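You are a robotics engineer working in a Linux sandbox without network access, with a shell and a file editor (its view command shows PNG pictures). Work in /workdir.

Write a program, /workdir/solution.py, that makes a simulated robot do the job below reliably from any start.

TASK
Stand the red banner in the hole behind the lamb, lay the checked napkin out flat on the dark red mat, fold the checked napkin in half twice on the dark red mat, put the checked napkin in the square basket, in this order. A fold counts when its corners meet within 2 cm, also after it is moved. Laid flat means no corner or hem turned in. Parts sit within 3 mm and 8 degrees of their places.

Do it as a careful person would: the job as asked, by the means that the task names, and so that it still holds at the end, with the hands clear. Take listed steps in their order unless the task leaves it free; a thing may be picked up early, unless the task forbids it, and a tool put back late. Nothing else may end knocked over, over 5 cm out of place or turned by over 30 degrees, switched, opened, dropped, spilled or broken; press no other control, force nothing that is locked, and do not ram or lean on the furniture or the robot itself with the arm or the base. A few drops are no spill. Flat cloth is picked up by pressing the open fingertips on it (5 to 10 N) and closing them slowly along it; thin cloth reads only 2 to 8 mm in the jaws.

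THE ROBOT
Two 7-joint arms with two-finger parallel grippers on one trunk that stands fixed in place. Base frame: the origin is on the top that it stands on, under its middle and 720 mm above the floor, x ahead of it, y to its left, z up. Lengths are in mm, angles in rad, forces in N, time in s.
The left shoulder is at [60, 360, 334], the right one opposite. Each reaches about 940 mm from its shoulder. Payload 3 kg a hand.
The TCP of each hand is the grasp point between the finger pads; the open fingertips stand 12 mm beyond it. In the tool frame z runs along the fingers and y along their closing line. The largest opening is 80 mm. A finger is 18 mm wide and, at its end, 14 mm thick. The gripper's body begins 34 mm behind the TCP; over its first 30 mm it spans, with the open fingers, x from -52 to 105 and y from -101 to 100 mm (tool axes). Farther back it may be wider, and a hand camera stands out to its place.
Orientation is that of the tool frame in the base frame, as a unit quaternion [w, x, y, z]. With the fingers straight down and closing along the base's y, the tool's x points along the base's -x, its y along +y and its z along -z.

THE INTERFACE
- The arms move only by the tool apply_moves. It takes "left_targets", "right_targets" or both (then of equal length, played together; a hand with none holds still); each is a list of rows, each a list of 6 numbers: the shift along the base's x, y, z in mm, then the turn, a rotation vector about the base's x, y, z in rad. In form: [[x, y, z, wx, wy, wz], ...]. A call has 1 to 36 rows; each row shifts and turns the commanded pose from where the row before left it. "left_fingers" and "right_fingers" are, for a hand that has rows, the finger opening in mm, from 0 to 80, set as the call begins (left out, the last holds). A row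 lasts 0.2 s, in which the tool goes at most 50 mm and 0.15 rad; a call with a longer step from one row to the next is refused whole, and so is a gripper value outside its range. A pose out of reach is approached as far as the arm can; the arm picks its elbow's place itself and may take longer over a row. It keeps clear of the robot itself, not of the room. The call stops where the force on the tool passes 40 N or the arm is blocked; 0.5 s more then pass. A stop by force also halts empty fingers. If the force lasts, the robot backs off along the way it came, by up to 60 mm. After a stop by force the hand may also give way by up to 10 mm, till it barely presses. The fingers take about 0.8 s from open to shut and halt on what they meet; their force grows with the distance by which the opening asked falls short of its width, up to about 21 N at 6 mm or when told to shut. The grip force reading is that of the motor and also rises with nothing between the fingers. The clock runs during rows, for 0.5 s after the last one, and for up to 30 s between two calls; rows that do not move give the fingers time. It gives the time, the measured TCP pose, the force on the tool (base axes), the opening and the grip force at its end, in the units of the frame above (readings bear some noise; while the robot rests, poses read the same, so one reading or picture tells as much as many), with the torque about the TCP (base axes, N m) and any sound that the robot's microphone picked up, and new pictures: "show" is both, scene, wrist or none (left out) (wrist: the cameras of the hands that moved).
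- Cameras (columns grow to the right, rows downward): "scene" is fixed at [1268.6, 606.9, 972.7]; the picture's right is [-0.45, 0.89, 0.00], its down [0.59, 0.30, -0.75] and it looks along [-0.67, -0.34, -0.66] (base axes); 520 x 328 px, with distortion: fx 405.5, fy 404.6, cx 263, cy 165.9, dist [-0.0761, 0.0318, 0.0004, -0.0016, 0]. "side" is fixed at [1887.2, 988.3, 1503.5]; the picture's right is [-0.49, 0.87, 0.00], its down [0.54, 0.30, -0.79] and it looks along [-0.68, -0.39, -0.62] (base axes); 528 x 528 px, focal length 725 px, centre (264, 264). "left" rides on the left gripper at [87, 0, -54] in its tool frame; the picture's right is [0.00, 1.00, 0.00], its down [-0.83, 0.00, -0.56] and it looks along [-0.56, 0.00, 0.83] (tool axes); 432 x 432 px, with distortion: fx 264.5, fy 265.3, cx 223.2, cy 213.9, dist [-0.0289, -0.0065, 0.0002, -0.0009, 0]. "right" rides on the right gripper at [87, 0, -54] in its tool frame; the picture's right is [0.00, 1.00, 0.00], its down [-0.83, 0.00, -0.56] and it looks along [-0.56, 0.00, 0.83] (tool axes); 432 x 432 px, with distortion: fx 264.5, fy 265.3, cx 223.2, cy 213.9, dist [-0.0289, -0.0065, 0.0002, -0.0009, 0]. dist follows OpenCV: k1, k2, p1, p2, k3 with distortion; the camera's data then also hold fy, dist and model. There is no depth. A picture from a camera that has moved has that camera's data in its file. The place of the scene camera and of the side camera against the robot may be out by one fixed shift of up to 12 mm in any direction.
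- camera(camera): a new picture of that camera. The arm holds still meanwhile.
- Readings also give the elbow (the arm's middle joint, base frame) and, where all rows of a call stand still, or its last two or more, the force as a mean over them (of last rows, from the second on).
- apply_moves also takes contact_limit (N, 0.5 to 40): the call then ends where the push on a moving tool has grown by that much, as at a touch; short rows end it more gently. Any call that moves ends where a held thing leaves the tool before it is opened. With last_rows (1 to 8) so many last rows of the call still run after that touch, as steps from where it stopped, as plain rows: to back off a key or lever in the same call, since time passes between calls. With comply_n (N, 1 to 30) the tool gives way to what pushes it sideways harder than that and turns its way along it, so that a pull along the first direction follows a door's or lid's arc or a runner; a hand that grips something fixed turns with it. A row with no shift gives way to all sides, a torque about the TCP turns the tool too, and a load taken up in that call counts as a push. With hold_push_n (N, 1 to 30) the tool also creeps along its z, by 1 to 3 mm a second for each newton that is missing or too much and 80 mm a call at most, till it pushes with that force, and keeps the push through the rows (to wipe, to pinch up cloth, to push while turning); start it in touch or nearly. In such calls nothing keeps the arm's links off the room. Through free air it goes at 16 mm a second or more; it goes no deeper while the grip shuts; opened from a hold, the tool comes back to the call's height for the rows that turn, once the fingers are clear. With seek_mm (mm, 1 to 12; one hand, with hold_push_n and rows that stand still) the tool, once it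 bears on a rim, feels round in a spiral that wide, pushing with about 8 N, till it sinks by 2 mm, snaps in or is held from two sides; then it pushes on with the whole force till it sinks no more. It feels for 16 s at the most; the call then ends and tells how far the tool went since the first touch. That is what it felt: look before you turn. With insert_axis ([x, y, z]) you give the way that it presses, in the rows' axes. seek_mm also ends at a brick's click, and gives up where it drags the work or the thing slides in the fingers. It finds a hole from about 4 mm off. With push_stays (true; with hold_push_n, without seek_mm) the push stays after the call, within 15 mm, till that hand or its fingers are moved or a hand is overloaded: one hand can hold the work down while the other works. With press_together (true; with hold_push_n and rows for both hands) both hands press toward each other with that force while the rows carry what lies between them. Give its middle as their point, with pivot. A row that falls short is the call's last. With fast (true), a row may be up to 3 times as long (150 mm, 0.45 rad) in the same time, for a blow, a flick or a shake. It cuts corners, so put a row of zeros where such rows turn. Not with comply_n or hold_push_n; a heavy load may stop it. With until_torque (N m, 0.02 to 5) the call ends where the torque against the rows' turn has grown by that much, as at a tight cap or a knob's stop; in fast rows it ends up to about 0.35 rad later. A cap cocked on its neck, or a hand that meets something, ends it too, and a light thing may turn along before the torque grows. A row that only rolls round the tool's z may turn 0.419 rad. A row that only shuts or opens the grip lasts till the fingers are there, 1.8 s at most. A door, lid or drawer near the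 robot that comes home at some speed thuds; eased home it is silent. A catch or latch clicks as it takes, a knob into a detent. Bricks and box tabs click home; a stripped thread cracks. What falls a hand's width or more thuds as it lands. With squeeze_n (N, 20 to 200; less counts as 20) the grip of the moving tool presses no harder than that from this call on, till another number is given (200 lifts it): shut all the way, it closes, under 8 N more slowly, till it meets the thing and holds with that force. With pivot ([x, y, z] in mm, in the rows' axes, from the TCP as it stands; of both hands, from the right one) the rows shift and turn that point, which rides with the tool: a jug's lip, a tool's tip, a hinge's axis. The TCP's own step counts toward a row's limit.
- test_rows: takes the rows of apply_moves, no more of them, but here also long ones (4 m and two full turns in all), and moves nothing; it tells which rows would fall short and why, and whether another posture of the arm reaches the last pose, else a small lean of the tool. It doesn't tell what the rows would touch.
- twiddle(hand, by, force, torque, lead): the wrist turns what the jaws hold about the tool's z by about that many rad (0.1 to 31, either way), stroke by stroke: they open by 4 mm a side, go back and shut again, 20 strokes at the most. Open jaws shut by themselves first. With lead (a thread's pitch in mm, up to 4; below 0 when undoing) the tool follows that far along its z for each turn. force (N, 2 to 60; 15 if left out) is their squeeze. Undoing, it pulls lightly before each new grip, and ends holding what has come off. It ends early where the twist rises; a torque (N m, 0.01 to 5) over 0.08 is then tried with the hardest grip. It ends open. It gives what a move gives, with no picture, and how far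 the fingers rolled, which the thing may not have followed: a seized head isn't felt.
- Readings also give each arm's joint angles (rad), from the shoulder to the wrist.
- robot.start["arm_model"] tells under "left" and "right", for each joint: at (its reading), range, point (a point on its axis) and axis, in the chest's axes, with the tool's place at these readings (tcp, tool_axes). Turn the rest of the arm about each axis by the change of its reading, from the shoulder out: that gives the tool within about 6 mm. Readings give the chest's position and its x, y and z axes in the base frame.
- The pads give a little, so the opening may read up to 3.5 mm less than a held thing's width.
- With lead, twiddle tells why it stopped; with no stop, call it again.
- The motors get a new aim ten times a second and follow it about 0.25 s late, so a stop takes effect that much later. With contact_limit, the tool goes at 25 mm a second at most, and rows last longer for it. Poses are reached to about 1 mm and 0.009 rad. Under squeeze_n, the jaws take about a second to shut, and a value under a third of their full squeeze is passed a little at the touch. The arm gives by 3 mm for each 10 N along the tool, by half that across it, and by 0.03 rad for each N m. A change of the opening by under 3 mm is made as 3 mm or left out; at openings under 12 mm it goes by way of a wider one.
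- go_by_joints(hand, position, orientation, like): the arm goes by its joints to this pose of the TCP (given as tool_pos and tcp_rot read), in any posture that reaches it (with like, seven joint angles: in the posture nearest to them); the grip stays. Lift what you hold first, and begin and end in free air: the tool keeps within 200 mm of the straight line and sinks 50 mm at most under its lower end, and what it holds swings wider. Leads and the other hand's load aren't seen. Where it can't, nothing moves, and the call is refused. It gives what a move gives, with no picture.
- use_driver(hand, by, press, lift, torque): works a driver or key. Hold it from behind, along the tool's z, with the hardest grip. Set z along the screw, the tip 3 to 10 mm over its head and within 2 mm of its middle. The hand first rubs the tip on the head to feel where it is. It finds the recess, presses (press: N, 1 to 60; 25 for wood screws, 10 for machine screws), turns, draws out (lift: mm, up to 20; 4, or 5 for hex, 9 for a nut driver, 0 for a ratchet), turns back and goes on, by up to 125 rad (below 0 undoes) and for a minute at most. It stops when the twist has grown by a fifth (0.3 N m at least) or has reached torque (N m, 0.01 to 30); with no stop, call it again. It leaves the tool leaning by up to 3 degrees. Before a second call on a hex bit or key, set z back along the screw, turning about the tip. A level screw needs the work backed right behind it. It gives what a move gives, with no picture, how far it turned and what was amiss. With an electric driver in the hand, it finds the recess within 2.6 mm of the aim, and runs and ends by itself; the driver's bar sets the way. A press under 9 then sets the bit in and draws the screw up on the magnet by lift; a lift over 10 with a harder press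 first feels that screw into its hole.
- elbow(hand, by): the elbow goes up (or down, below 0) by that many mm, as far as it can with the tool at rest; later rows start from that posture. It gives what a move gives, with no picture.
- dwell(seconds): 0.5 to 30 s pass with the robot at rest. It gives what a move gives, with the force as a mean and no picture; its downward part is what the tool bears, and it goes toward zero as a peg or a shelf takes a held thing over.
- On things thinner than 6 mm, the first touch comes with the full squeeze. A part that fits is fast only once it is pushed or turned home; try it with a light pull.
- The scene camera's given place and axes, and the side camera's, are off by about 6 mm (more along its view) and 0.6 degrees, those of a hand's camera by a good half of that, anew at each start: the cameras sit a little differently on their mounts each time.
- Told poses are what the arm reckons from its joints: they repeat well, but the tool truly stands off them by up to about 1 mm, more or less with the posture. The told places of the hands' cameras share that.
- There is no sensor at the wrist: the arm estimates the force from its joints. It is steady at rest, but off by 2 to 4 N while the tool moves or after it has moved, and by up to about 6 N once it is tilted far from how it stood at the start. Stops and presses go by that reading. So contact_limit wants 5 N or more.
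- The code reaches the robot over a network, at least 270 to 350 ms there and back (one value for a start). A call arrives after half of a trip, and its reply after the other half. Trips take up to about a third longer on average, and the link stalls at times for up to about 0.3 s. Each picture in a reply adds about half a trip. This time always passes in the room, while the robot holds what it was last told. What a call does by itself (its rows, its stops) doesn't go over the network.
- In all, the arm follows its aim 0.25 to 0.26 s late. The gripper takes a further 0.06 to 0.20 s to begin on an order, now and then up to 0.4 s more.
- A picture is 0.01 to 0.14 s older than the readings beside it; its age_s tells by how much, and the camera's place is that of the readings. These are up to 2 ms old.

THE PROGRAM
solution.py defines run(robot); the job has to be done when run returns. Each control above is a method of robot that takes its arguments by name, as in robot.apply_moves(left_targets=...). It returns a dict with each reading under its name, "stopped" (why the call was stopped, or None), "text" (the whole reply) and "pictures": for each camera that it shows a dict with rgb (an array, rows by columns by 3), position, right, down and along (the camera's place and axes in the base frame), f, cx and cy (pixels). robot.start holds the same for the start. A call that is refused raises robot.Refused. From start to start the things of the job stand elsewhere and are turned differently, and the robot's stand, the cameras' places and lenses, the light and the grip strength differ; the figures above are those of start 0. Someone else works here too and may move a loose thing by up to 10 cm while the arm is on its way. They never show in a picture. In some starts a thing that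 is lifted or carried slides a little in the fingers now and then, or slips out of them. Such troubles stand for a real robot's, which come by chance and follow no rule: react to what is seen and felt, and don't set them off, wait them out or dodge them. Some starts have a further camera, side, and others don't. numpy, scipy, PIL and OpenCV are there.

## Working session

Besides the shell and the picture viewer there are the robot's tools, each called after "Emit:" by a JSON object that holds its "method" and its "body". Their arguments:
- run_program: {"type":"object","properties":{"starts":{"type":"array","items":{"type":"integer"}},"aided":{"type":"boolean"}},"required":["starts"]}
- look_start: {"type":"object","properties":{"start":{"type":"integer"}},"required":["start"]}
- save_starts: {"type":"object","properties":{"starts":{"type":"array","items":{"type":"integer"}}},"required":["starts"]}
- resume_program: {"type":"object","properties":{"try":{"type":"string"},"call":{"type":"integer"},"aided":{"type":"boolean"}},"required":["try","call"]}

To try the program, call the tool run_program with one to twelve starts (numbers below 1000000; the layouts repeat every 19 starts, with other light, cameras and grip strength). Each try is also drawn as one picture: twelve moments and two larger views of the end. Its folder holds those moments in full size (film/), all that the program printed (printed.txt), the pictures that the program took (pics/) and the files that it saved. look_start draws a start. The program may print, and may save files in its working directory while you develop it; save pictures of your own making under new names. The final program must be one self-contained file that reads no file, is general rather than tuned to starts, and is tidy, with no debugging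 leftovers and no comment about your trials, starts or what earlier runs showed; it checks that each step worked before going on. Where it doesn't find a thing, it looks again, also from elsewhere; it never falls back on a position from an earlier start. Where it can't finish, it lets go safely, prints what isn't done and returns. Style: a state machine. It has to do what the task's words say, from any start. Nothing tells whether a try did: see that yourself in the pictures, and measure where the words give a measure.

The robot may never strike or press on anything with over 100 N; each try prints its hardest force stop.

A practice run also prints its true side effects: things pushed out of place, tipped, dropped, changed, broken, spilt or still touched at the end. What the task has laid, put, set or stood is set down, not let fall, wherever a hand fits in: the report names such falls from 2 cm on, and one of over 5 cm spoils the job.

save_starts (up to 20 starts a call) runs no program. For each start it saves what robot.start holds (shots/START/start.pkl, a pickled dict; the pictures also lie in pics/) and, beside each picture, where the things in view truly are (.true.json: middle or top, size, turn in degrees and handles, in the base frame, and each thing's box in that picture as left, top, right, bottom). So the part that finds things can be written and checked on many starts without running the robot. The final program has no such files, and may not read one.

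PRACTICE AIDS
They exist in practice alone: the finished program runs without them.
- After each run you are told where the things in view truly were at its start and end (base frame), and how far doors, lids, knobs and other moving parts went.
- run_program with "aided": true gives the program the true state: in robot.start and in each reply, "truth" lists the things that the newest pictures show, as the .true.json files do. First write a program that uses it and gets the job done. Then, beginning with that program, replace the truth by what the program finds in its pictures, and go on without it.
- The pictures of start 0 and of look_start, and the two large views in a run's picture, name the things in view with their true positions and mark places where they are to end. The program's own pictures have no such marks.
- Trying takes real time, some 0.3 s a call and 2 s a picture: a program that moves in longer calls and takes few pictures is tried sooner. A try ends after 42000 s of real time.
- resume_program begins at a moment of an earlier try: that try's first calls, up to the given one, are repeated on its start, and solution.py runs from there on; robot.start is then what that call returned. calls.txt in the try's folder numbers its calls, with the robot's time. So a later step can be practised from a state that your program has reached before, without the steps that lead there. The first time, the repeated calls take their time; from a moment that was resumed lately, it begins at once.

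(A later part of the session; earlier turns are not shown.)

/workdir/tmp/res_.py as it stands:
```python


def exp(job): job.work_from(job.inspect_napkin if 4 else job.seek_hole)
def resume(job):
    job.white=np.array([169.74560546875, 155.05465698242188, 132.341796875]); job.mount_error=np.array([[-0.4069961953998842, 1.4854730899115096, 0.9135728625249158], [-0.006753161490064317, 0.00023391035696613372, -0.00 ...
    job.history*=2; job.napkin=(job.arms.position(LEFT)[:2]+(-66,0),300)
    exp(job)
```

```bash
cd /workdir; ls; ls src tmp | head -80; cat src/[a-z]_*.py | cmp - tmp/final_180.py && echo same; cp tmp/final_180.py solution.py; wc solution.py; cat mk.sh
```

```text
__pycache__
dev
mk.sh
pics
runs
shots
solution.py
src
start0
tmp
src:
a_core.py
b_vision.py
c_cloth.py
d_job.py

tmp:
a.png
b.png
c.py
final.py
final_180.py
j.py
m.png
m1.png
m2.png
m_96.png
m_97.png
m_98.png
r010_start2.png
r011_start2.png
r012_start2.png
r013_start2.png
r014_start2.png
r015_start2.png
r016_start2.png
r017_start2.png
r021_start2.png
r022_start2.png
res_.py
src_070
src_087
src_095
src_106
src_114
src_130
src_136
src_148
src_161
src_167
src_170
src_174
src_179
src_180
src_181_tow
same
 1441  8163 69501 solution.py
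#!/bin/sh
# mk.sh 'DEV dict' [extra files]
cd /workdir; D="$1"; shift; { cat src/[a-z]_*.py; for f in "$@"; do cat $f; done; echo; echo "DEV = $D"; cat dev/log.py; } > solution.py; python3 -m py_compile solution.py
```

```bash
cd /workdir; wc -l src/*; cat dev/x67.py; cat dev/res.py
```

```text
  270 src/a_core.py
  352 src/b_vision.py
  175 src/c_cloth.py
  644 src/d_job.py
 1441 total

def say(job, tag):
    job.arms.send({LEFT: [np.zeros(6)]}, show='scene'); print(tag, '%.2f' % TR['checked napkin']['lies_open'], _nap()[4:].replace('rel3,2,1', ''))
def exp(job):
    arms = job.arms; say(job, 'hang')
    t = TR['square basket']; d = arms.position(RIGHT) - arms.position(LEFT)
    centre, facing, floor = np.array(t['centre'][:2]), nearest_turn(t['yaw'], 45, 90), 9
    ridge = Ridge(arms, norm(d) - 2 + PAR('wide', 0), facing - 90, -20, splay=25)
    descent = PAR('desc', [(75, 205), (80, 175), (80, 175), (70, 155), (20, 125), (-32, 85), (-57, 45), (-62, floor + 18)])
    ridge.lead(centre, facing, descent, step=[12] * 3 + [8] * (len(descent) - 4) + [3])
    arms.set_fingers([RIGHT], 24)
    arms.rise([RIGHT], 100)
    arms.shift({RIGHT: at(80 * heading(ridge.turn), 50)})
    arms.go(LEFT, at(arms.aim[LEFT][0][:2] + PAR('inw', 0) * heading(facing - 45), floor + PAR('z', 16)), tool(facing - PAR('yaw', 45), PAR('pitch', 5)), step=3)
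    p = arms.aim[LEFT][0][:2]
    arms.set_fingers([LEFT], PAR('w', 44))
    arms.rise([LEFT], 100, step=15); arms.send({LEFT: [np.zeros(6)] * 8}); say(job, 'free')
    for k, h, w in PAR('pats', []):
        q = p + k * heading(facing - 45); R = tool(facing - 45)
        arms.follow({LEFT: [(at(q, 75), R), (None, None), (None, None), (None, None)]}, fingers=0, step=15)
        arms.follow({LEFT: [(at(q, floor + 12 + h), None), (None, None)]}, step=4)
        if w: arms.move_jaws({LEFT: np.zeros(3)}, w)
        arms.rise([LEFT], 70, step=10); arms.send({LEFT: [np.zeros(6)] * 8}); say(job, 'pat%d,%d,%d' % (k, h, w))
# res.py RUN START steps_done 'DEV extras' [files]: builds a solution that resumes with exp(job) (default: run from inspect_napkin)
import sys,pickle,subprocess,numpy as np
run,start,done=map(int,sys.argv[1:4]); w,e,mat,_=pickle.load(open('/workdir/runs/%03d_start%d/keep.pkl'%(run,start),'rb'))
e=e if e.ndim>1 else np.array([e,np.zeros(3)])
open('/workdir/tmp/res_.py','w').write(f'''

def exp(job): job.work_from(job.inspect_napkin if {done} else job.seek_hole)
def resume(job):
    job.white=np.array({w.tolist()}); job.mount_error=np.array({e.tolist()}); job.mat=Box(np.array({mat.tolist()})); job.steps_done={done}; job.hole=np.array({pickle.load(open('/workdir/runs/%03d_start%d/state.pkl'%(run,start),'rb'))['hole'].tolist()})
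    job.history*=2; job.napkin=(job.arms.position(LEFT)[:2]+(-66,0),300)
    exp(job)
''')
subprocess.run(['/workdir/mk.sh',"{'resume':resume,%s}"%sys.argv[4],'tmp/res_.py']+sys.argv[5:])
```

```bash
cd /workdir; cat src/a_core.py
```

```text
"""Stand the banner behind the lamb, spread the napkin, fold it twice and put it in the basket.

A state machine: each state looks, acts, checks the outcome and names the next state.
All looking is done with the left hand's camera. Lengths are in mm, angles in degrees.
"""
from contextlib import suppress
from itertools import combinations, permutations

import cv2
import numpy as np
from scipy import ndimage
from scipy.spatial.transform import Rotation

LEFT, RIGHT = 'left', 'right'
BOTH = (LEFT, RIGHT)
UP = np.array([0.0, 0.0, 1.0])

# The robot
SHOULDER = {LEFT: np.array([60.0, 360.0]), RIGHT: np.array([60.0, -360.0])}
MIN_REACH, MAX_REACH = 300.0, 780.0       # from under the shoulder, with the fingers down
CAMERA_IN_TOOL = np.array([87.0, 0.0, -54.0])
CAMERA_TILT = 34.0                        # between the camera's view and the fingers
PADS_IN_TOOL = np.array([1.2, 0.0, 1.7])  # midway between the open pads' outlines
PADS_APART, FINGER_WIDTH, FINGERTIP = 89.0, 18.0, 12.0
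REST = {LEFT: np.array([520.0, 300.0, 320.0]), RIGHT: np.array([520.0, -480.0, 300.0])}
RUNWAY, RUNWAY_START = 45.0, np.array([330.0, -240.0])   # the longest line that both hands reach side by side
TRAVEL_Z = 200.0                          # the fingers clear everything on the table

# The things
MAT_SIZE, MAT_TOP = (520.0, 600.0), 4.0
BASKET_SIDE, BASKET_WALL, BASKET_RIM, BASKET_FLOOR = 220.0, 7.0, 30.0, 5.0
HOLE_RADIUS, HOLE_TOP, HOLE_DEPTH = 4.6, 22.0, 17.0
POLE_RADIUS, POLE_LENGTH = 4.0, 131.0     # from the foot to the middle of the ball
BALL_RADIUS, BALL_HEIGHT = 5.0, 138.0
CROSS_OUT, CROSS_HEIGHT = 20.0, 111.0     # the flag's cross, out from under the ball
BLOCK_TOP, BLOCK_LEAN = 24.0, 3.5         # in its block the banner leans toward its flag
GRIP_BELOW_BALL, POLE_PITCH = 18.0, 20.0  # how the hand holds the pole
NAPKIN_SIDE, CLOTH = 300.0, 1.3
CORNERS_MEET = 20.0
CHECKS = 20.0                             # a blue and a white stripe


class Setback(Exception):
    """A step did not work as planned; the state machine decides how to go on."""


class Slipped(Setback):
    """The robot stopped because something left the fingers."""


# ---------------------------------------------------------------- geometry

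def norm(v):
    return float(np.linalg.norm(v))


def unit(v):
    return np.asarray(v, float) / max(norm(v), 1e-9)


def at(p, z):
    """The point above or below p at height z."""
    return np.array([p[0], p[1], z], float)


def heading(angle):
    return np.array([np.cos(np.radians(angle)), np.sin(np.radians(angle))])


def bearing(v):
    return float(np.degrees(np.arctan2(v[1], v[0])))


def nearest_turn(angle, near, period=360.0):
    return (angle - near + period / 2) % period - period / 2 + near


def angle_between(a, b):
    return float(np.degrees(np.arccos(np.clip(unit(a) @ unit(b), -1, 1))))


def resample(path, step):
    """Points along a path, a step apart."""
    run = np.r_[0, np.cumsum(np.linalg.norm(np.diff(path, axis=0), axis=1))]
    return np.stack([np.interp(np.arange(0, run[-1], step), run, c) for c in path.T], 1)


def turn_onto(a, b):
    """The smallest rotation that takes direction a to direction b."""
    axis = unit(np.cross(a, b))
    return Rotation.from_rotvec(axis * np.radians(angle_between(a, b))).as_matrix()


def tool(yaw=0.0, pitch=0.0):
    """Fingers down and closing across the yaw's heading; pitch leans the wrist along it."""
    turn = Rotation.from_euler('ZY', [yaw, pitch], degrees=True).as_matrix()
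    return turn @ np.diag([-1.0, 1.0, -1.0])


def easy_yaw(hand, place):
    """The middle of the yaws that a hand can take over a place."""
    return bearing(place[:2] - SHOULDER[hand]) + (-45 if hand == LEFT else 45)


def reach(hand, place):
    return norm(place[:2] - SHOULDER[hand])


def within_reach(hand, place, least=MIN_REACH + 20, most=np.inf):
    """The nearest place that lies between those distances from a hand's shoulder."""
    return SHOULDER[hand] + np.clip(reach(hand, place), least, most) * unit(place[:2] - SHOULDER[hand])


def can_press(hand, place):
    """Close to its shoulder an arm does not press steadily."""
    return 460 < reach(hand, place) < MAX_REACH


# ---------------------------------------------------------------- arms

class Arms:
    """Moves the hands through absolute poses and keeps the latest readings."""

    MAX_ROWS, MAX_TURN = 36, 0.13

    def __init__(self, robot):
        self.robot = robot
        self.reply = robot.start
        self.aim = {}
        self.forget_aims(BOTH)

    def forget_aims(self, hands):
        self.aim.update({h: (self.position(h), self.rotation(h)) for h in hands})

    def position(self, hand):
        return np.array(self.reply[hand + '_tool_pos'], float)

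    def rotation(self, hand):
        w, x, y, z = self.reply[hand + '_tcp_rot']
        return Rotation.from_quat([x, y, z, w]).as_matrix()

    def opening(self, hand):
        return float(self.reply[hand + '_gripper_width'])

    def holds(self, hand):
        return 1.2 < self.opening(hand) < 12

    def send(self, rows, fingers=None, **options):
        """One call of rows for each hand; raises Setback if it ends early."""
        for hand in rows:
            options[hand + '_targets'] = [[float(x) for x in row] for row in rows[hand]]
            if fingers is not None:
                options[hand + '_fingers'] = float(fingers)
        try:
            self.reply = self.robot.apply_moves(**options)
        except self.robot.Refused as refusal:
            self.forget_aims(rows)
            raise Setback(f'a move was refused: {refusal}') from None
        if self.reply['stopped']:
            self.forget_aims(rows)
            kind = Slipped if 'left the tool' in self.reply['stopped'] else Setback
            raise kind(self.reply['stopped'].split(';')[0])

    def follow(self, paths, step=45.0, fingers=None, picture=False, slack=12.0):
        """Lead each hand through its (position, rotation) waypoints; None keeps the last one.

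        step is the length of a row: one number, or one for each waypoint.
        """
        aim = {h: self.aim[h] for h in paths}
        rows = {h: [] for h in paths}
        legs = list(zip(*paths.values()))
        for leg, length in zip(legs, np.broadcast_to(step, len(legs))):
            change = {}
            for hand, (p, r) in zip(paths, leg):
                p0, r0 = aim[hand]
                aim[hand] = (p0 if p is None else np.array(p, float), r0 if r is None else r)
                turn = Rotation.from_matrix(aim[hand][1] @ r0.T).as_rotvec()
                change[hand] = np.r_[aim[hand][0] - p0, turn]
            need = max(max(norm(c[:3]) / length, norm(c[3:]) / self.MAX_TURN) for c in change.values())
            count = max(1, int(np.ceil(need)))
            for hand in paths:
                rows[hand] += [change[hand] / count] * count
        total = len(next(iter(rows.values())))
        for first in range(0, total, self.MAX_ROWS):
            last = first + self.MAX_ROWS
            options = {'show': 'wrist'} if picture and last >= total else {}
            self.send({h: r[first:last] for h, r in rows.items()}, None if first else fingers, **options)
        self.aim.update(aim)
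        for hand, (p, r) in aim.items():
            askew = Rotation.from_matrix(r @ self.rotation(hand).T).magnitude()
            if norm(p - self.position(hand)) > slack or askew > 0.1:
                self.forget_aims(paths)
                raise Setback(f'the {hand} hand fell short of its aim')

    def go(self, hand, position=None, rotation=None, **options):
        self.follow({hand: [(position, rotation)]}, **options)

    def shift(self, shifts, **options):
        self.follow({h: [(self.aim[h][0] + d, None)] for h, d in shifts.items()}, **options)

    def rise(self, hands, z, **options):
        """Bring those of the hands that are lower up to z."""
        low = [h for h in hands if self.aim[h][0][2] < z - 1]
        if low:
            self.follow({h: [(at(self.aim[h][0], np.clip(45, self.aim[h][0][2], z)), None),
                             (at(within_reach(h, self.aim[h][0]), z), None)] for h in low}, **options)

    def lower_until_touch(self, hands, depth, force=7):
        """Lower the hands slowly until they meet something; returns how far they went."""
        aim, top = dict(self.aim), self.position(hands[0])[2]
        with suppress(Setback):
            self.send({h: [-depth / 30 * np.r_[UP, 0, 0, 0]] * 30 for h in hands}, contact_limit=force)
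        self.aim.update({h: (at(aim[h][0], self.position(h)[2]), aim[h][1]) for h in hands})
        return top - self.position(hands[0])[2]

    def travel(self, hand, position, rotation, **options):
        """Go to a pose over the top of everything on the table, turning the way the wrist can."""
        poses = self.aim[hand], (position, rotation)
        here, there = (p if p[2] > TRAVEL_Z else at(within_reach(hand, p), TRAVEL_Z) for p, _ in poses)
        yaws = [nearest_turn(bearing(r[:, 1]) - 90, easy_yaw(hand, p)) for p, r in poses]
        midway = [((here + there) / 2, tool(np.mean(yaws)))] if np.ptp(yaws) > 150 else []
        self.follow({hand: [(here, None), *midway, (there, rotation), (position, None), (None, None)]}, **options)

    def untwist(self, hand):
        """Bring an arm that has begun to wind itself up back to its plain posture."""
        joints = self.reply[hand + '_joint angles']
        if abs(joints[2]) > 0.58 or abs(joints[6] + np.pi / 4) > 2.7:
            with suppress(Setback):
                self.rise([hand], 300)
            plain = np.multiply(self.robot.start[hand + '_joint angles'], (0, 1, 0, 1, 0, 1, 0))
            with suppress(self.robot.Refused):
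                self.reply = self.robot.go_by_joints(hand=hand, position=REST[hand].tolist(),
                                                     orientation=[0, 0, 1, 0], like=plain.tolist())
            self.forget_aims([hand])

    def set_fingers(self, hands, opening):
        with suppress(Slipped):
            self.send({h: [np.zeros(6)] for h in hands}, opening)

    def move_jaws(self, shifts, opening):
        """Bring the fingers to an opening in steps while each hand shifts, so that one fingertip can stand still."""
        now = max(self.opening(h) for h in shifts)
        steps = max(1, int(abs(opening - now) / 11.5))
        for width in np.linspace(now, opening, steps + 1)[1:]:
            with suppress(Slipped):
                self.follow({h: [(self.aim[h][0] + d / steps, None), (None, None)] for h, d in shifts.items()},
                            fingers=width)


class Ridge:
    """Both hands, back to back, with a ridge of cloth between them; turn is the bearing from left to right."""

    def __init__(self, arms, length, turn, pitch, splay=0.0):
        self.arms, self.length, self.turn, self.pitch, self.splay = arms, length, turn, pitch, splay

    def _follow(self, stages, **options):
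        self.arms.follow({hand: [(at(middle + side * (self.length / 2 + 1) * heading(turn), z),
                                  tool(turn + yaw, self.pitch)) for middle, z, turn in stages]
                          for hand, side, yaw in ((LEFT, -1, self.splay), (RIGHT, 1, 180 - self.splay))}, **options)

    def lead(self, origin, facing, waypoints, **options):
        """Lead the ridge's middle through waypoints: how far from the origin toward facing, and how high."""
        self._follow([(origin + ahead * heading(facing), z, self.turn) for ahead, z in waypoints], **options)

    def swing(self, place, z, turn, **options):
        """Carry the ridge to a place and turn it on the way, keeping its length."""
        middle = np.mean([self.arms.aim[hand][0][:2] for hand in BOTH], 0)
        stages = zip(np.linspace(middle, place, 5)[1:], np.linspace(self.turn, turn, 5)[1:])
        self.turn = turn
        self._follow([(point, z, turn) for point, turn in stages] + [(place, z, turn)] * 4, **options)
```

```bash
cd /workdir; sed -n 1,330p src/d_job.py
```

```text
# ---------------------------------------------------------------- the job

class Job:
    """The state machine. Each state is a method that returns the next state, or None at the end."""

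    STEPS = ('stand the banner in the hole behind the lamb', 'lay the napkin out flat on the mat',
             'fold the napkin in half', 'fold the napkin in half again', 'put the napkin in the basket')
    CHECKPOINTS = ('survey', 'seek_hole', 'check_banner', 'inspect_napkin', 'check_corners', 'check_basket')
    VISITS = {'survey': 3, 'inspect_napkin': 16, 'check_corners': 16, 'nip_corners': 8, 'inspect_basket': 12,
              'check_basket': 10}

    def __init__(self, robot):
        self.arms = Arms(robot)
        self.white = np.ones(3)               # the table's colour in this light
        self.mount_error = np.zeros((2, 3))   # the camera's shift and tilt on the hand
        self.mat = self.basket = self.home = self.napkin = None
        self.hole = self.block = self.ball = self.flag = self.over_block = None
        self.trailing = 0.0                   # the bearing of the napkin's side that was last dragged open
        self.gap = 0.0                        # between the folded napkin's corners
        self.steps_done = 0
        self.given_up = False
        self.history = ['start']

    def run(self):
        self.given_up = not self.work_from(self.survey)
        if self.given_up and self.home:
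            self.history.clear()
            self.work_from(self.check_basket)
        with suppress(Setback):
            self.arms.travel(LEFT, REST[LEFT], tool())
        undone = list(self.STEPS[self.steps_done:])
        undone += ["make the napkin's corners meet"] * (self.gap > CORNERS_MEET)
        undone += ['put the basket back in its place'] * self.basket_is_away()
        print('\n'.join(f'Not done: {step}.' for step in undone) or 'The job is done.')

    def work_from(self, state):
        """Run the states to their end, or return False. After a setback, go back to the latest checkpoint."""
        checkpoint, setbacks = state, 0
        while state:
            name = state.__name__
            self.history.append(name)
            if self.history.count(name) > self.VISITS.get(name, 6) or setbacks > 3:
                print(f'Giving up: {name} does not succeed.')
                self.let_go()
                return False
            if name in self.CHECKPOINTS:
                checkpoint = state
            try:
                state, setbacks = state(), 0
            except Setback as setback:
                print(f'{name}: {setback}')
                self.let_go()
                state, setbacks = checkpoint, setbacks + 1
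        return True

    def let_go(self):
        """Set down what the hands hold, the banner in its block, and take them clear."""
        arms = self.arms
        holding = list(filter(arms.holds, BOTH))
        if holding and self.over_block:
            with suppress(Setback):
                arms.travel(LEFT, *self.over_block)
        height = min((arms.position(hand)[2] for hand in holding), default=0)
        if height > 30:
            arms.lower_until_touch(holding, height - 24)
        for opening, height in ((30, 90), (80, TRAVEL_Z)):
            with suppress(Setback):
                arms.set_fingers(BOTH, opening)
            with suppress(Setback):
                arms.rise(BOTH, height)
        for hand in BOTH:
            arms.untwist(hand)

    # ---- looking

    def view(self):
        return View(self.arms.reply, self.white, self.mount_error)

    def look_from(self, camera, yaw, pitch):
        rotation, fingers = tool(yaw, pitch), None if self.arms.holds(LEFT) else 80
        self.arms.travel(LEFT, camera - rotation @ CAMERA_IN_TOOL, rotation, fingers=fingers, picture=True)
        return self.view()

    def look_down(self, place, height, yaw=0.0, pitch=CAMERA_TILT):
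        return self.look_from(at(place, height), yaw, pitch)

    def search(self, what, find, first=None):
        """Look over the table from one place after another until find succeeds."""
        middle = -150.0 if self.mat is None else self.mat.centre[1]
        places = [(x, middle + y) for x, y in ((440, 480), (540, 380), (420, 250), (420, 60), (400, 600))]
        for place in ([] if first is None else [within_reach(LEFT, first, 0, 520)]) + places:
            found = find(self.look_down(place, 520))
            if found is not None:
                return found
        raise Setback(f'{what} is not to be seen')

    def rest_right_arm(self):
        if norm(self.arms.aim[RIGHT][0] - REST[RIGHT]) > 20:
            self.arms.travel(RIGHT, REST[RIGHT], tool())
        for hand in BOTH:
            self.arms.untwist(hand)

    def survey(self):
        """Learn the light, the mat's place and how the camera sits on the hand."""
        self.rest_right_arm()
        self.white = np.ones(3)
        self.white = self.search('the table', table_colour)
        mat = find_mat(self.view()) or self.search('the mat', find_mat)
        place = np.array([mat.centre[0], mat.corners()[:, 1].max() - MAT_SIZE[1] / 2])
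        for aside in (80, 20, -40):
            error = find_mount_error(self.look_down(place + (-20, aside), 220))
            if error is not None:
                self.mount_error[0] += error
                break
        else:
            raise Setback('the finger pads do not show against the mat')
        for height in (520, 570):
            self.mat = find_mat(self.look_down(place + (0, 40), height))
            if self.mat and np.abs(self.mat.size - MAT_SIZE).max() < 40:
                return self.seek_hole
            place = self.mat.centre if self.mat else place
        raise Setback('the mat does not show whole')

    # ---- the banner

    def outward(self, place):
        return bearing(place[:2] - SHOULDER[LEFT])

    def locate_upright_banner(self, place):
        """The ball and the flag's bearing of a banner that stands at about this place, or None."""
        views = []
        for turn in (20, -50, -90, 55):
            yaw = self.outward(place) + turn + 8 * self.history[:-1].count(self.history[-1])
            views.append(self.look_from(at(place[:2] - 90 * heading(yaw), CROSS_HEIGHT + 180), yaw, 15))
            ball = find_ball(views, place)
            flag = None if ball is None else find_flag(views, ball)
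            if flag is not None:
                return ball, flag
        return None

    def notice_block(self):
        block = find_block(self.view())
        if block is not None:
            self.block = block

    def seek_hole(self):
        """Find the lamb from above, then the hole behind it from nearer by."""
        lamb = self.search('the lamb', find_lamb)
        self.notice_block()
        yaw = self.outward(lamb)
        for turn, out in ((0, 50), (-40, 90), (30, 20)):
            self.hole = find_hole(self.look_down(lamb + out * heading(yaw), 295, yaw + turn))
            if self.hole is not None:
                return self.plant_banner if self.arms.holds(LEFT) else self.seek_banner
        raise Setback('the hole behind the lamb is not to be seen')

    def seek_banner(self):
        """Find the banner in its block, and which way its flag points."""
        if self.block is None:
            self.block = self.search("the banner's block", find_block)
        found = self.locate_upright_banner(self.block)
        if found is None:
            raise Setback('the banner does not stand in its block')
        self.ball, self.flag = found
        return self.take_banner

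    def take_banner(self):
        """Grip the pole just under its ball, the flag between the fingers, and draw it out."""
        arms = self.arms
        yaw = nearest_turn(self.flag, self.outward(self.ball) - 45, 180)
        axis = unit(at(np.tan(np.radians(BLOCK_LEAN)) * heading(self.flag), 1))
        rotation = turn_onto(UP, axis) @ tool(yaw, POLE_PITCH)
        arms.travel(LEFT, self.ball + 40 * axis, rotation, fingers=44, picture=True)
        view = self.view()
        spots = yellow_spots(view, self.ball, self.ball[2], 6)
        if not spots:
            raise Setback('the banner is no longer where it was')
        ball = view.on_level(spots[0], self.ball[2])
        arms.follow({LEFT: [(ball - GRIP_BELOW_BALL * axis, None), (None, None)]}, step=15, picture=True)
        view = self.view()
        seen = find_held_ball(view)
        if seen is None or norm(seen - view.pixel(ball)) > 25:
            raise Setback('the banner is not between the fingers')
        arms.set_fingers([LEFT], 0)
        if not 5 < arms.opening(LEFT) < 12:
            raise Setback('the fingers did not close on the pole')
        self.over_block = arms.aim[LEFT][0] + 60 * UP, rotation
        arms.shift({LEFT: 60 * axis}, step=10)
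        return self.plant_banner

    def plant_banner(self):
        """Bring the pole's foot over the hole by sight and lower it until it bears."""
        arms = self.arms
        rotation = tool(self.outward(self.hole) - 8 * self.history[:-1].count('plant_banner'), POLE_PITCH)
        hover = at(self.hole, HOLE_TOP + POLE_LENGTH - GRIP_BELOW_BALL + 42)
        arms.follow({LEFT: [(hover + 6 * UP, rotation), (hover, None), (None, None)]}, step=30, picture=True)
        for _ in range(6):
            view = self.view()
            pole, hole = find_held_pole(view), find_hole(view)
            if pole is None or hole is None:
                return self.seek_hole
            self.hole = hole
            foot, axis = pole
            if angle_between(axis, UP) > 3 or norm((hole - foot)[:2]) > 8:
                turn = turn_onto(axis, UP)
                arms.follow({LEFT: [(hole + 42 * UP + turn @ (view.tool_position - foot), turn @ view.tool_rotation),
                                    (None, None)]}, step=15, picture=True)
                continue
            arms.shift({LEFT: hole + 5 * UP - foot}, step=10)
            sunk = arms.lower_until_touch([LEFT], HOLE_DEPTH + 9) - 5
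            if sunk > HOLE_DEPTH - 6:
                arms.shift({LEFT: 2 * UP})
                arms.set_fingers([LEFT], 44)
                self.over_block = None
                arms.shift({LEFT: 60 * UP}, step=15)
                return self.check_banner
            arms.follow({LEFT: [(view.tool_position, None), (None, None)]}, step=10, picture=True)
        raise Setback('the pole does not go into the hole')

    def check_banner(self):
        """See that the banner's ball stands straight over the hole."""
        found = self.locate_upright_banner(self.hole)
        if found is None or angle_between(found[0] - self.hole + HOLE_DEPTH * UP, UP) > 8:
            raise Setback('the banner does not stand in the hole')
        self.steps_done = 1
        return self.inspect_napkin

    # ---- the napkin

    def locate_napkin(self):
        def from_afar(view):
            return find_napkin(view, [self.mat], MAT_TOP, 440, 2)

        napkin = self.napkin
        for attempt in range(4):
            if napkin is None:
                napkin = self.search('the napkin', from_afar)
            place, size = (napkin.box.centre, norm(napkin.box.size)) if isinstance(napkin, Napkin) else napkin
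            height = np.clip(0.9 * size + 60 * attempt, 290, 480)
            view = self.look_down(within_reach(LEFT, place - (25 * attempt, 0), 0, 660), height, 0, 18)
            napkin = find_napkin(view, [self.mat, self.basket], MAT_TOP + CLOTH)
            if napkin and napkin.whole and norm(napkin.box.centre - place) < 90:
                self.napkin = napkin
                return napkin
        raise Setback('the napkin does not show whole')

    def level_camera(self):
        """Look at the napkin again with the hand turned half round; it truly lies midway between the two sights."""
        first = self.napkin
        second = find_napkin(self.look_from(first.view.origin, -180, 18), [self.mat], MAT_TOP + CLOTH)
        if second and second.whole and norm(second.box.centre - first.box.centre) < 20:
            seen, reverse = (at(centroid(napkin.outline), MAT_TOP) for napkin in (first, second))
            self.mount_error[1] = find_mount_tilt(first.view, seen, (seen + reverse) / 2)

    def work_place(self):
        """Where on the mat both arms reach well."""
        x, y = self.mat.centre
        return np.array([np.clip(465, x - 62, x + 62), np.clip(-30, y - 110, y + 110)])

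    def inspect_napkin(self):
        """Tell from the napkin's outline what it needs next."""
        self.rest_right_arm()
        napkin = self.locate_napkin()
        if self.mat.holds(napkin.outline) and not self.mount_error[1].any():
            self.level_camera()
            napkin = self.locate_napkin()
        self.steps_done, reached = 1, self.steps_done
        if not self.mat.holds(napkin.outline, 60):
            fetch = self.history.count('fetch_napkin') < 2 and not self.basket
            return self.fetch_napkin if fetch else self.shake_out_napkin
        last, hem = self.history[-2], napkin.side(self.trailing + 180)
        if last in ('spread_napkin', 'smooth_napkin') and napkin.share > 0.78:
            loose = hem.bend > 13 or max(napkin.slack(hem.facing)) > 12
            if last == 'spread_napkin' and loose and hem.in_reach():
                return self.smooth_napkin
            if napkin.share > 0.92 and 7 < napkin.bluntest_corner().blunt < 28:
                return self.stroke_corner
        if self.mat.holds(napkin.outline):
            if napkin.is_flat():
                self.steps_done = 2
                return self.fold_once
            if reached >= 2 and napkin.is_folded(1):
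                self.steps_done = 3
                return self.fold_again
            if reached >= 3 and napkin.is_folded(2):
                self.steps_done = 4
                return self.nip_corners
        if napkin.best_hem(self.trailing) and self.history[-6:].count('spread_napkin') < 3:
            return self.spread_napkin
        if napkin.diagonal() and self.history[-2:].count('open_napkin') == 0:
            return self.open_napkin
        return self.shake_out_napkin

    def press(self, poses, opening, level=MAT_TOP + CLOTH, depth=2.0):
        """Set the open fingertips on cloth whose top lies at that level; the arm gives by depth."""
        arms, paths, touch = self.arms, {}, {}
        for hand, (place, rotation) in poses.items():
            if norm(arms.aim[hand][0] - at(place, 50)) > 120:
                arms.travel(hand, at(place, TRAVEL_Z), rotation, fingers=opening)
        hover = {hand: [(at(place, level + 45), rotation)] * 3 for hand, (place, rotation) in poses.items()}
        arms.follow(hover, fingers=opening)
        arms.forget_aims(poses)
        for hand, (place, rotation) in poses.items():
            lowest = min(rotation[2] @ (side * FINGER_WIDTH / 2, 0, FINGERTIP) for side in (-1, 1))
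            z = touch[hand] = level + 0.3 - lowest
            paths[hand] = [(at(place, z + above), rotation) for above in (8, 3, -depth, -depth)]
        try:
            arms.follow(paths, step=[16, 2.5, 0.8, 1])
        except Setback:
            if any(norm(arms.position(h) - at(poses[h][0], touch[h])) > 3 for h in poses):
                raise

    def pinch(self, poses, opening, level=MAT_TOP + CLOTH, depth=2.0):
        """Press the open fingertips on the cloth and shut them along it."""
        arms = self.arms
        self.press(poses, opening, level, depth)
        tremor = [[0.02 * (-1) ** i, 0, 0, 0, 0, 0] for i in range(6)]
        try:
            arms.send({h: tremor for h in poses}, 0)
        except Setback:
            arms.set_fingers(poses, 0)

    def check_holding(self, hands):
        for hand in hands:
            if not self.arms.holds(hand):
                raise Setback(f'the {hand} hand holds no cloth')

    def pinch_ridge(self, grips, opening):
```

```bash
cd /workdir; sed -n 330,644p src/d_job.py
```

```text
    def pinch_ridge(self, grips, opening):
        """Pinch up a ridge between two grips and lift it a little; over a short ridge the wrists lean apart."""
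        grips = deal(grips)
        across = grips[RIGHT][0] - grips[LEFT][0]
        pitch = np.interp(norm(across), (120, 215, 280), (-23, -16, 0))
        self.pinch({hand: (place, tool(nearest_turn(bearing(closing) + 90, bearing(across) + turn, 180), pitch))
                    for turn, (hand, (place, closing)) in zip((0, 180), grips.items())}, opening)
        self.arms.rise(BOTH, 34, step=8)
        self.check_holding(BOTH)
        return Ridge(self.arms, norm(across), bearing(across), pitch)

    def ground(self, place):
        """The height of what the napkin lies on at a place."""
        if self.basket and self.basket.holds(place):
            return BASKET_FLOOR + MAT_TOP * self.mat.holds(self.basket.centre)
        return MAT_TOP * self.mat.holds(place, 20)

    def gather(self, hand, place, inward, pitch, opening):
        """Shut the fingers on a corner from both sides, just clear of the ground, which takes all its layers."""
        level = self.ground(place)
        clearance = 0.8 if level > MAT_TOP else 0.3 if can_press(hand, place) else 0.5
        for attempt in range(3):
            pose = place + 5 * attempt * heading(inward), tool(inward, pitch)
            self.pinch({hand: pose}, min(opening + 8 * attempt, 80), level, 0.4 * attempt - clearance)
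            if self.arms.opening(hand) > 1.45:
                break

    def fetch_napkin(self):
        """Draw the napkin over the mat by one corner, which opens the hems that trail."""
        arms, napkin = self.arms, self.napkin
        corner = napkin.corner_toward(heading(-45))
        place = corner.point + 38 * corner.ahead + 20 * corner.behind
        level = self.ground(place) + CLOTH
        self.pinch({LEFT: (place, tool(nearest_turn(bearing(corner.ahead) - 90, -30, 180)))}, 50, level)
        arms.rise([LEFT], 50, step=10)
        self.check_holding([LEFT])
        y = self.mat.centre[1]
        arms.follow({LEFT: [((670, y + 260, 100), None), ((520, y + 20, 75), tool(-30)),
                            ((370, y - 90, 45), tool(-50)), ((380, y - 83, 22), None)]}, step=25)
        arms.set_fingers([LEFT], 30)
        self.napkin, self.trailing = (np.array([480, y + 50]), 450), 0
        return self.inspect_napkin

    def fingers_fit(self, corner):
        """Whether the open left hand can stand over a corner, clear of the basket's rim and the banner."""
        place = corner.point + 30 * corner.inward
        tips = [place + a * corner.inward + b * left_of(corner.inward) for a in (-12, 12) for b in (-54, 0, 54)]
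        on_rim = self.basket and any(self.basket.holds(t, 6) for t in tips) and not self.basket.holds(tips, -10)
        return not on_rim and MIN_REACH + 20 < reach(LEFT, place) < MAX_REACH and norm(place - self.hole[:2]) > 150

    def shake_out_napkin(self):
        """Let the napkin hang from one corner and lay it out lengthwise, which shows the opposite corner."""
        arms, napkin = self.arms, self.napkin
        corners = list(filter(self.fingers_fit, napkin.corners()))
        corners = corners or list(filter(self.fingers_fit, map(napkin.corner_toward, heading(np.arange(8) * 45).T)))
        if not corners:
            raise Setback('no corner of the napkin can be reached')
        corner = min(corners, key=lambda c: c.inward @ heading(self.trailing) - 2 * can_press(LEFT, c.point))
        self.trailing += 100
        place = corner.point + 34 * corner.inward
        yaw = nearest_turn(bearing(corner.inward), easy_yaw(LEFT, place), 180)
        if can_press(LEFT, place):
            self.pinch({LEFT: (place, tool(yaw))}, 40, self.ground(place) + CLOTH)
        else:
            self.gather(LEFT, corner.point + 26 * corner.inward, yaw, 0, 80)
        arms.rise([LEFT], 50, step=10)
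        self.check_holding([LEFT])
        y = max(-230, self.mat.centre[1] - 170)
        arms.follow({LEFT: [(at(place, 430), None), ((620, max(place[1], y + 280), 430), tool(-60)),
                            ((660, y + 580, 430), None), (None, None)]}, step=25)
        self.check_holding([LEFT])
        path = (660, 540, 380), (620, 300, 110), (570, 150, 45), (520, 0, 45), (523, 8, 24)
        arms.follow({LEFT: [((x, y + ahead, z), None) for x, ahead, z in path]}, step=25)
        arms.set_fingers([LEFT], 50)
        self.napkin, self.trailing = (np.array([560, y + 170]), 450), 80
        return self.inspect_napkin

    def open_napkin(self):
        """Hang the napkin from two opposite corners and lay it down as a triangle, which shows two hems."""
        ridge = self.pinch_ridge(self.napkin.diagonal(), 44)
        place = self.work_place()
        ridge.turn = -90
        self.lay_doubled(ridge, place - (70, 20), 0, 212)
        self.napkin, self.trailing = (place + (50, -20), 470), 180
        return self.inspect_napkin

    def spread_napkin(self):
        """Hang the napkin from the two corners of one hem and draw it out over the mat."""
        arms, hem = self.arms, self.napkin.best_hem(self.trailing)
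        ridge = self.pinch_ridge(hem.corner_grips(), 47)
        ridge.turn, facing = (-90, 0) if nearest_turn(hem.facing - ridge.turn, 0) > 0 else (0, -90)
        place = self.work_place()
        ridge.lead(place, facing, [(-30, 200), (-170, 310), (-170, 310)], step=25)
        self.check_holding(BOTH)
        descent = (-170, 270), (-125, 225), (45, 75), (108, 36), (98, 25), (100, 20), (100, 16), (112, 16)
        ridge.lead(place, facing, descent, step=[20, 20, 20, 20, 4, 2, 0.8, 4])
        arms.move_jaws({h: at(38 * heading(facing), 0) for h in BOTH}, 66)
        arms.rise(BOTH, TRAVEL_Z, step=25)
        self.napkin, self.trailing = (place, 425), facing + 180
        return self.inspect_napkin

    def smooth_napkin(self):
        """Set a fingertip on each corner of the hem that was laid last, and draw the cloth taut."""
        facing = self.trailing + 180
        hem, slack = self.napkin.side(facing), self.napkin.slack(facing)
        outward = heading(self.napkin.box.facing(facing))
        strokes = [self.mat.nearest(corner.point + (length + 10) * outward + apart * hem.along, -10) - corner.point
                   for corner, length, apart in zip((hem.first, hem.second), slack, (-6, 6))]
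        grips = deal([(*grip, stroke) for grip, stroke in zip(hem.corner_grips(-12), strokes)])
        across = bearing(grips[RIGHT][0] - grips[LEFT][0])
        self.press({hand: (grips[hand][0], tool(across + turn)) for hand, turn in zip(BOTH, (0, 180))}, 30)
        self.arms.shift({hand: at(grips[hand][2], 0) for hand in BOTH}, step=2)
        self.arms.rise(BOTH, TRAVEL_Z, step=25)
        return self.inspect_napkin

    def stroke_corner(self):
        """Brush a corner that stands up or is turned in outward with the shut fingers."""
        corner = self.napkin.bluntest_corner()
        path = (60, 50), (60, 26), (55, 20), (12, 20), (12, 18.5), (12, 18.5), (12, 60)
        stroke = [at(corner.ideal + inset * corner.inward, z) for inset, z in path]
        hand = LEFT if reach(LEFT, corner.ideal) < MAX_REACH - 30 else RIGHT
        if hand == RIGHT:
            self.arms.travel(LEFT, REST[LEFT], tool())
        self.arms.travel(hand, stroke[0], tool(easy_yaw(hand, corner.ideal)), fingers=0)
        self.arms.follow({hand: [(point, None) for point in stroke]}, step=4)
        return self.inspect_napkin

    def lay_doubled(self, ridge, start, facing, drop=150.0):
        """Lift a ridge till both halves hang free, and lay them down together from start on."""
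        self.arms.rise(BOTH, drop + 20, step=18)
        ridge.swing(start, drop + 20, nearest_turn(facing + 90, -45, 180), step=20)
        self.check_holding(BOTH)
        descent = drop * np.array([(0.07, 1.03), (0.47, 0.88), (0.8, 0.67), (1.1, 0.39)])
        ridge.lead(start, facing, [*descent, (drop + 45, 30), (drop + 65, 24), (drop + 75, 22)], step=[14] * 6 + [4])
        self.arms.move_jaws({h: at(10 * heading(facing), 0) for h in BOTH}, 28)
        self.arms.rise(BOTH, TRAVEL_Z, step=25)

    def fold_once(self):
        """Lift the napkin by the middles of two opposite hems and lay it down doubled."""
        ridge = self.pinch_ridge(self.napkin.halving_grips(), 44)
        place = self.work_place()
        self.lay_doubled(ridge, place + (0, 145), -90)
        self.napkin, self.trailing = (place, 410), 90
        return self.inspect_napkin

    def fold_again(self):
        """Lift the strip by the middles of its long sides and lay it down doubled."""
        hems = self.napkin.side(90)
        grip, _ = hems.middle_grip(4, 1)
        opposite = grip + 124 * left_of(hems.along) + 3 * hems.along
        ridge = self.pinch_ridge([(grip, hems.along), (opposite, hems.along)], 46)
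        start = self.mat.nearest(RUNWAY_START, -45)
        self.lay_doubled(ridge, start, RUNWAY)
        self.napkin, self.trailing = (start + 160 * heading(RUNWAY), 220), RUNWAY + 135
        return self.inspect_napkin

    def look_at_corners(self):
        """The outline of the four stacked corners from close by, and the bearing along which they point."""
        course = self.napkin.box.facing(RUNWAY) + 135
        place = self.napkin.corner_toward(heading(course)).point
        view = self.look_from(at(place, 150), course + 180, 20)
        close = find_napkin(view, [self.mat, self.basket], self.ground(place) + 2 * CLOTH, 120, 0.5)
        if close is None or norm(close.nose(course, 10)[0] - place) > 35:
            raise Setback("the napkin's corners are not where they were")
        return close, course

    def gather_corners(self, inset):
        """Shut the left hand on the four corners, that far in from their tips, and lift them just off the ground."""
        close, course = self.look_at_corners()
        middle, width = close.nose(course, inset + FINGER_WIDTH / 2)
        half = np.clip(width + 12, 30 + 2 * inset, 78) / 2
        pads = [middle + FINGER_WIDTH / 2 * heading(course) + half * heading(course + turn) for turn in (90, -90)]
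        if self.basket and self.basket.holds(middle):
            pads = [self.basket.nearest(pad, -26) for pad in pads]
        place, across = np.mean(pads, 0), pads[0] - pads[1]
        self.gather(LEFT, place, bearing(across) + 90, 5, norm(across))
        self.arms.shift({LEFT: 4 * UP}, step=2)
        return place

    def release_corners(self):
        self.arms.set_fingers([LEFT], 28)
        self.arms.rise([LEFT], 55, step=15)

    def nip_corners(self):
        """Push the four corners onto one another; once that has been done, only their very tips."""
        self.gather_corners(5 if self.history[-2] == 'check_corners' else 9)
        self.release_corners()
        return self.check_corners

    def check_corners(self):
        """See whether the four corners meet, on the mat or in the basket."""
        self.rest_right_arm()
        if self.locate_napkin().is_packet():
            close, course = self.look_at_corners()
            self.gap = float(close.corner_gap(course))
            if self.gap > 0.65 * CORNERS_MEET and self.history[-4:].count('nip_corners') < 2:
                return self.nip_corners
        return self.inspect_basket

    # ---- the basket

    def locate_basket(self):
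        self.rest_right_arm()
        self.basket = self.search('the basket', find_basket, self.basket and self.basket.centre - (40, 0))
        self.home = self.home or self.basket
        self.notice_block()
        return self.basket

    def basket_is_away(self):
        return self.home is not None and norm(self.basket.centre - self.home.centre) > 25

    def berth(self):
        """The place for the basket just beyond the napkin's crease, and the bearing that leads into it."""
        facing = self.napkin.box.facing(RUNWAY)
        return self.napkin.box.centre + (NAPKIN_SIDE / 4 + 32 + BASKET_SIDE / 2) * heading(facing), facing

    def inspect_basket(self):
        """See how the basket stands to the folded napkin."""
        basket, napkin = self.locate_basket(), self.locate_napkin()
        if basket.holds(napkin.outline) or not napkin.is_packet():
            return self.check_basket
        goal, facing = self.berth()
        ready = norm(basket.centre - goal) < 25 and abs(basket.facing(facing) - facing) < 12
        return self.lay_in_basket if ready or basket.holds(napkin.box.centre, 70) else self.bring_basket

    def carry_basket(self, goal, facing):
        """Carry the basket by its far wall, just over the table and round the banner's block; facing is that wall's."""
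        arms, start, home = self.arms, self.basket.centre, self.home

        def pose(centre, facing, level):
            grip = centre + (BASKET_SIDE - BASKET_WALL) / 2 * heading(facing)
            return at(grip, level + BASKET_RIM - 9), tool(facing - 90)

        stages = [(start, self.basket.facing(-22))]
        lane = max(self.block[0] + 170, 600)
        ends = np.clip([start[1], goal[1]], self.block[1] - 120, self.block[1] + 160)
        if np.ptp(ends) > 30:
            stages += [(np.array([lane, y]), home.yaw) for y in ends]
        stages += [(goal + 20 * (goal[1] < ends[1] < ends[0] - 30), facing), (goal, facing)]
        levels = [MAT_TOP * self.mat.holds(centre, 20) for centre in (start, goal)]
        arms.travel(LEFT, *pose(*stages[0], levels[0] + 45), fingers=24)
        arms.go(LEFT, *pose(*stages[0], levels[0]), step=6)
        arms.set_fingers([LEFT], 0)
        if not 3 < arms.opening(LEFT) < 12:
            raise Setback("the fingers did not close on the basket's wall")
        try:
            arms.follow({LEFT: [pose(*stage, 36) for stage in stages]}, step=[4] + [18] * (len(stages) - 1))
            arms.lower_until_touch([LEFT], 35.5 - levels[1], force=14)
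        finally:
            facing = bearing(arms.rotation(LEFT)[:, 1])
            centre = arms.position(LEFT)[:2] - BASKET_SIDE / 2 * heading(facing)
            self.basket = Box(centre + BASKET_SIDE / np.sqrt(2) * heading(facing + np.arange(45, 360, 90)).T)
        arms.set_fingers([LEFT], 20)
        arms.rise([LEFT], 80, step=15)

    def bring_basket(self):
        """Both hands cannot reach the basket where it stands, so bring it to the napkin."""
        goal, facing = self.berth()
        self.carry_basket(goal, facing - 90)
        return self.inspect_basket

    def take_open_edge(self):
        """Gather both ends of the edge opposite the crease and lift the napkin by it."""
        arms, facing = self.arms, self.napkin.box.facing(RUNWAY)
        right = self.napkin.corner_toward(heading(facing - 135)).point + 14 * heading(facing + 45)
        left = self.gather_corners(9.5)
        arms.go(LEFT, at(left, self.ground(left) + 20), tool(facing - 75, -23))
        self.check_holding([LEFT])
        arms.travel(RIGHT, at(right + 40 * heading(facing - 90), 90), tool(facing + 45, -12))
        self.gather(RIGHT, right, facing + 45, -12, 56)
        arms.shift({RIGHT: 4 * UP})
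        ridge = Ridge(arms, norm(right - left) - 5, bearing(right - left), -20, splay=25)
        ridge.lead((left + right) / 2, facing, [(0, 26), (0, 34)], step=5)
        self.check_holding(BOTH)
        ridge.lead((left + right) / 2, facing, [(20, 90), (80, 160), (140, 205)], step=12)
        self.check_holding(BOTH)
        return ridge

    def lay_in_basket(self):
        """Hanging from its open edge the napkin keeps its corners together; lay it in that way, crease first."""
        arms, basket = self.arms, self.basket
        ridge = self.take_open_edge()
        facing = basket.facing(ridge.turn + 90)
        ridge.turn = facing - 90
        floor = self.ground(basket.centre)
        descent = (75, 205), (80, 175), (80, 175), (70, 155), (20, 125), (-32, 85), (-57, 45), (-62, floor + 18)
        ridge.lead(basket.centre, facing, descent, step=[12, 12, 12, 8, 8, 8, 8, 3])
        arms.set_fingers([RIGHT], 24)
        arms.rise([RIGHT], 100)
        arms.shift({RIGHT: at(80 * heading(ridge.turn), 50)})
        arms.go(LEFT, at(arms.aim[LEFT][0], floor + 16), tool(facing - 45, 5))
        self.release_corners()
        self.napkin = (basket.centre, BASKET_SIDE)
        return self.check_corners

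    def return_basket(self):
        """Put the basket back where it stood."""
        self.carry_basket(self.home.centre, self.home.yaw)
        return self.check_basket

    def check_basket(self):
        """See that the basket is back in its place with the folded napkin in it."""
        basket = self.locate_basket()
        if self.basket_is_away():
            return self.return_basket
        self.napkin = (basket.centre, BASKET_SIDE)
        napkin = self.locate_napkin()
        if napkin.is_packet() and basket.holds(napkin.outline, 10):
            self.steps_done = 5
            return None
        return None if self.given_up else self.inspect_napkin


def run(robot):
    Job(robot).run()
```

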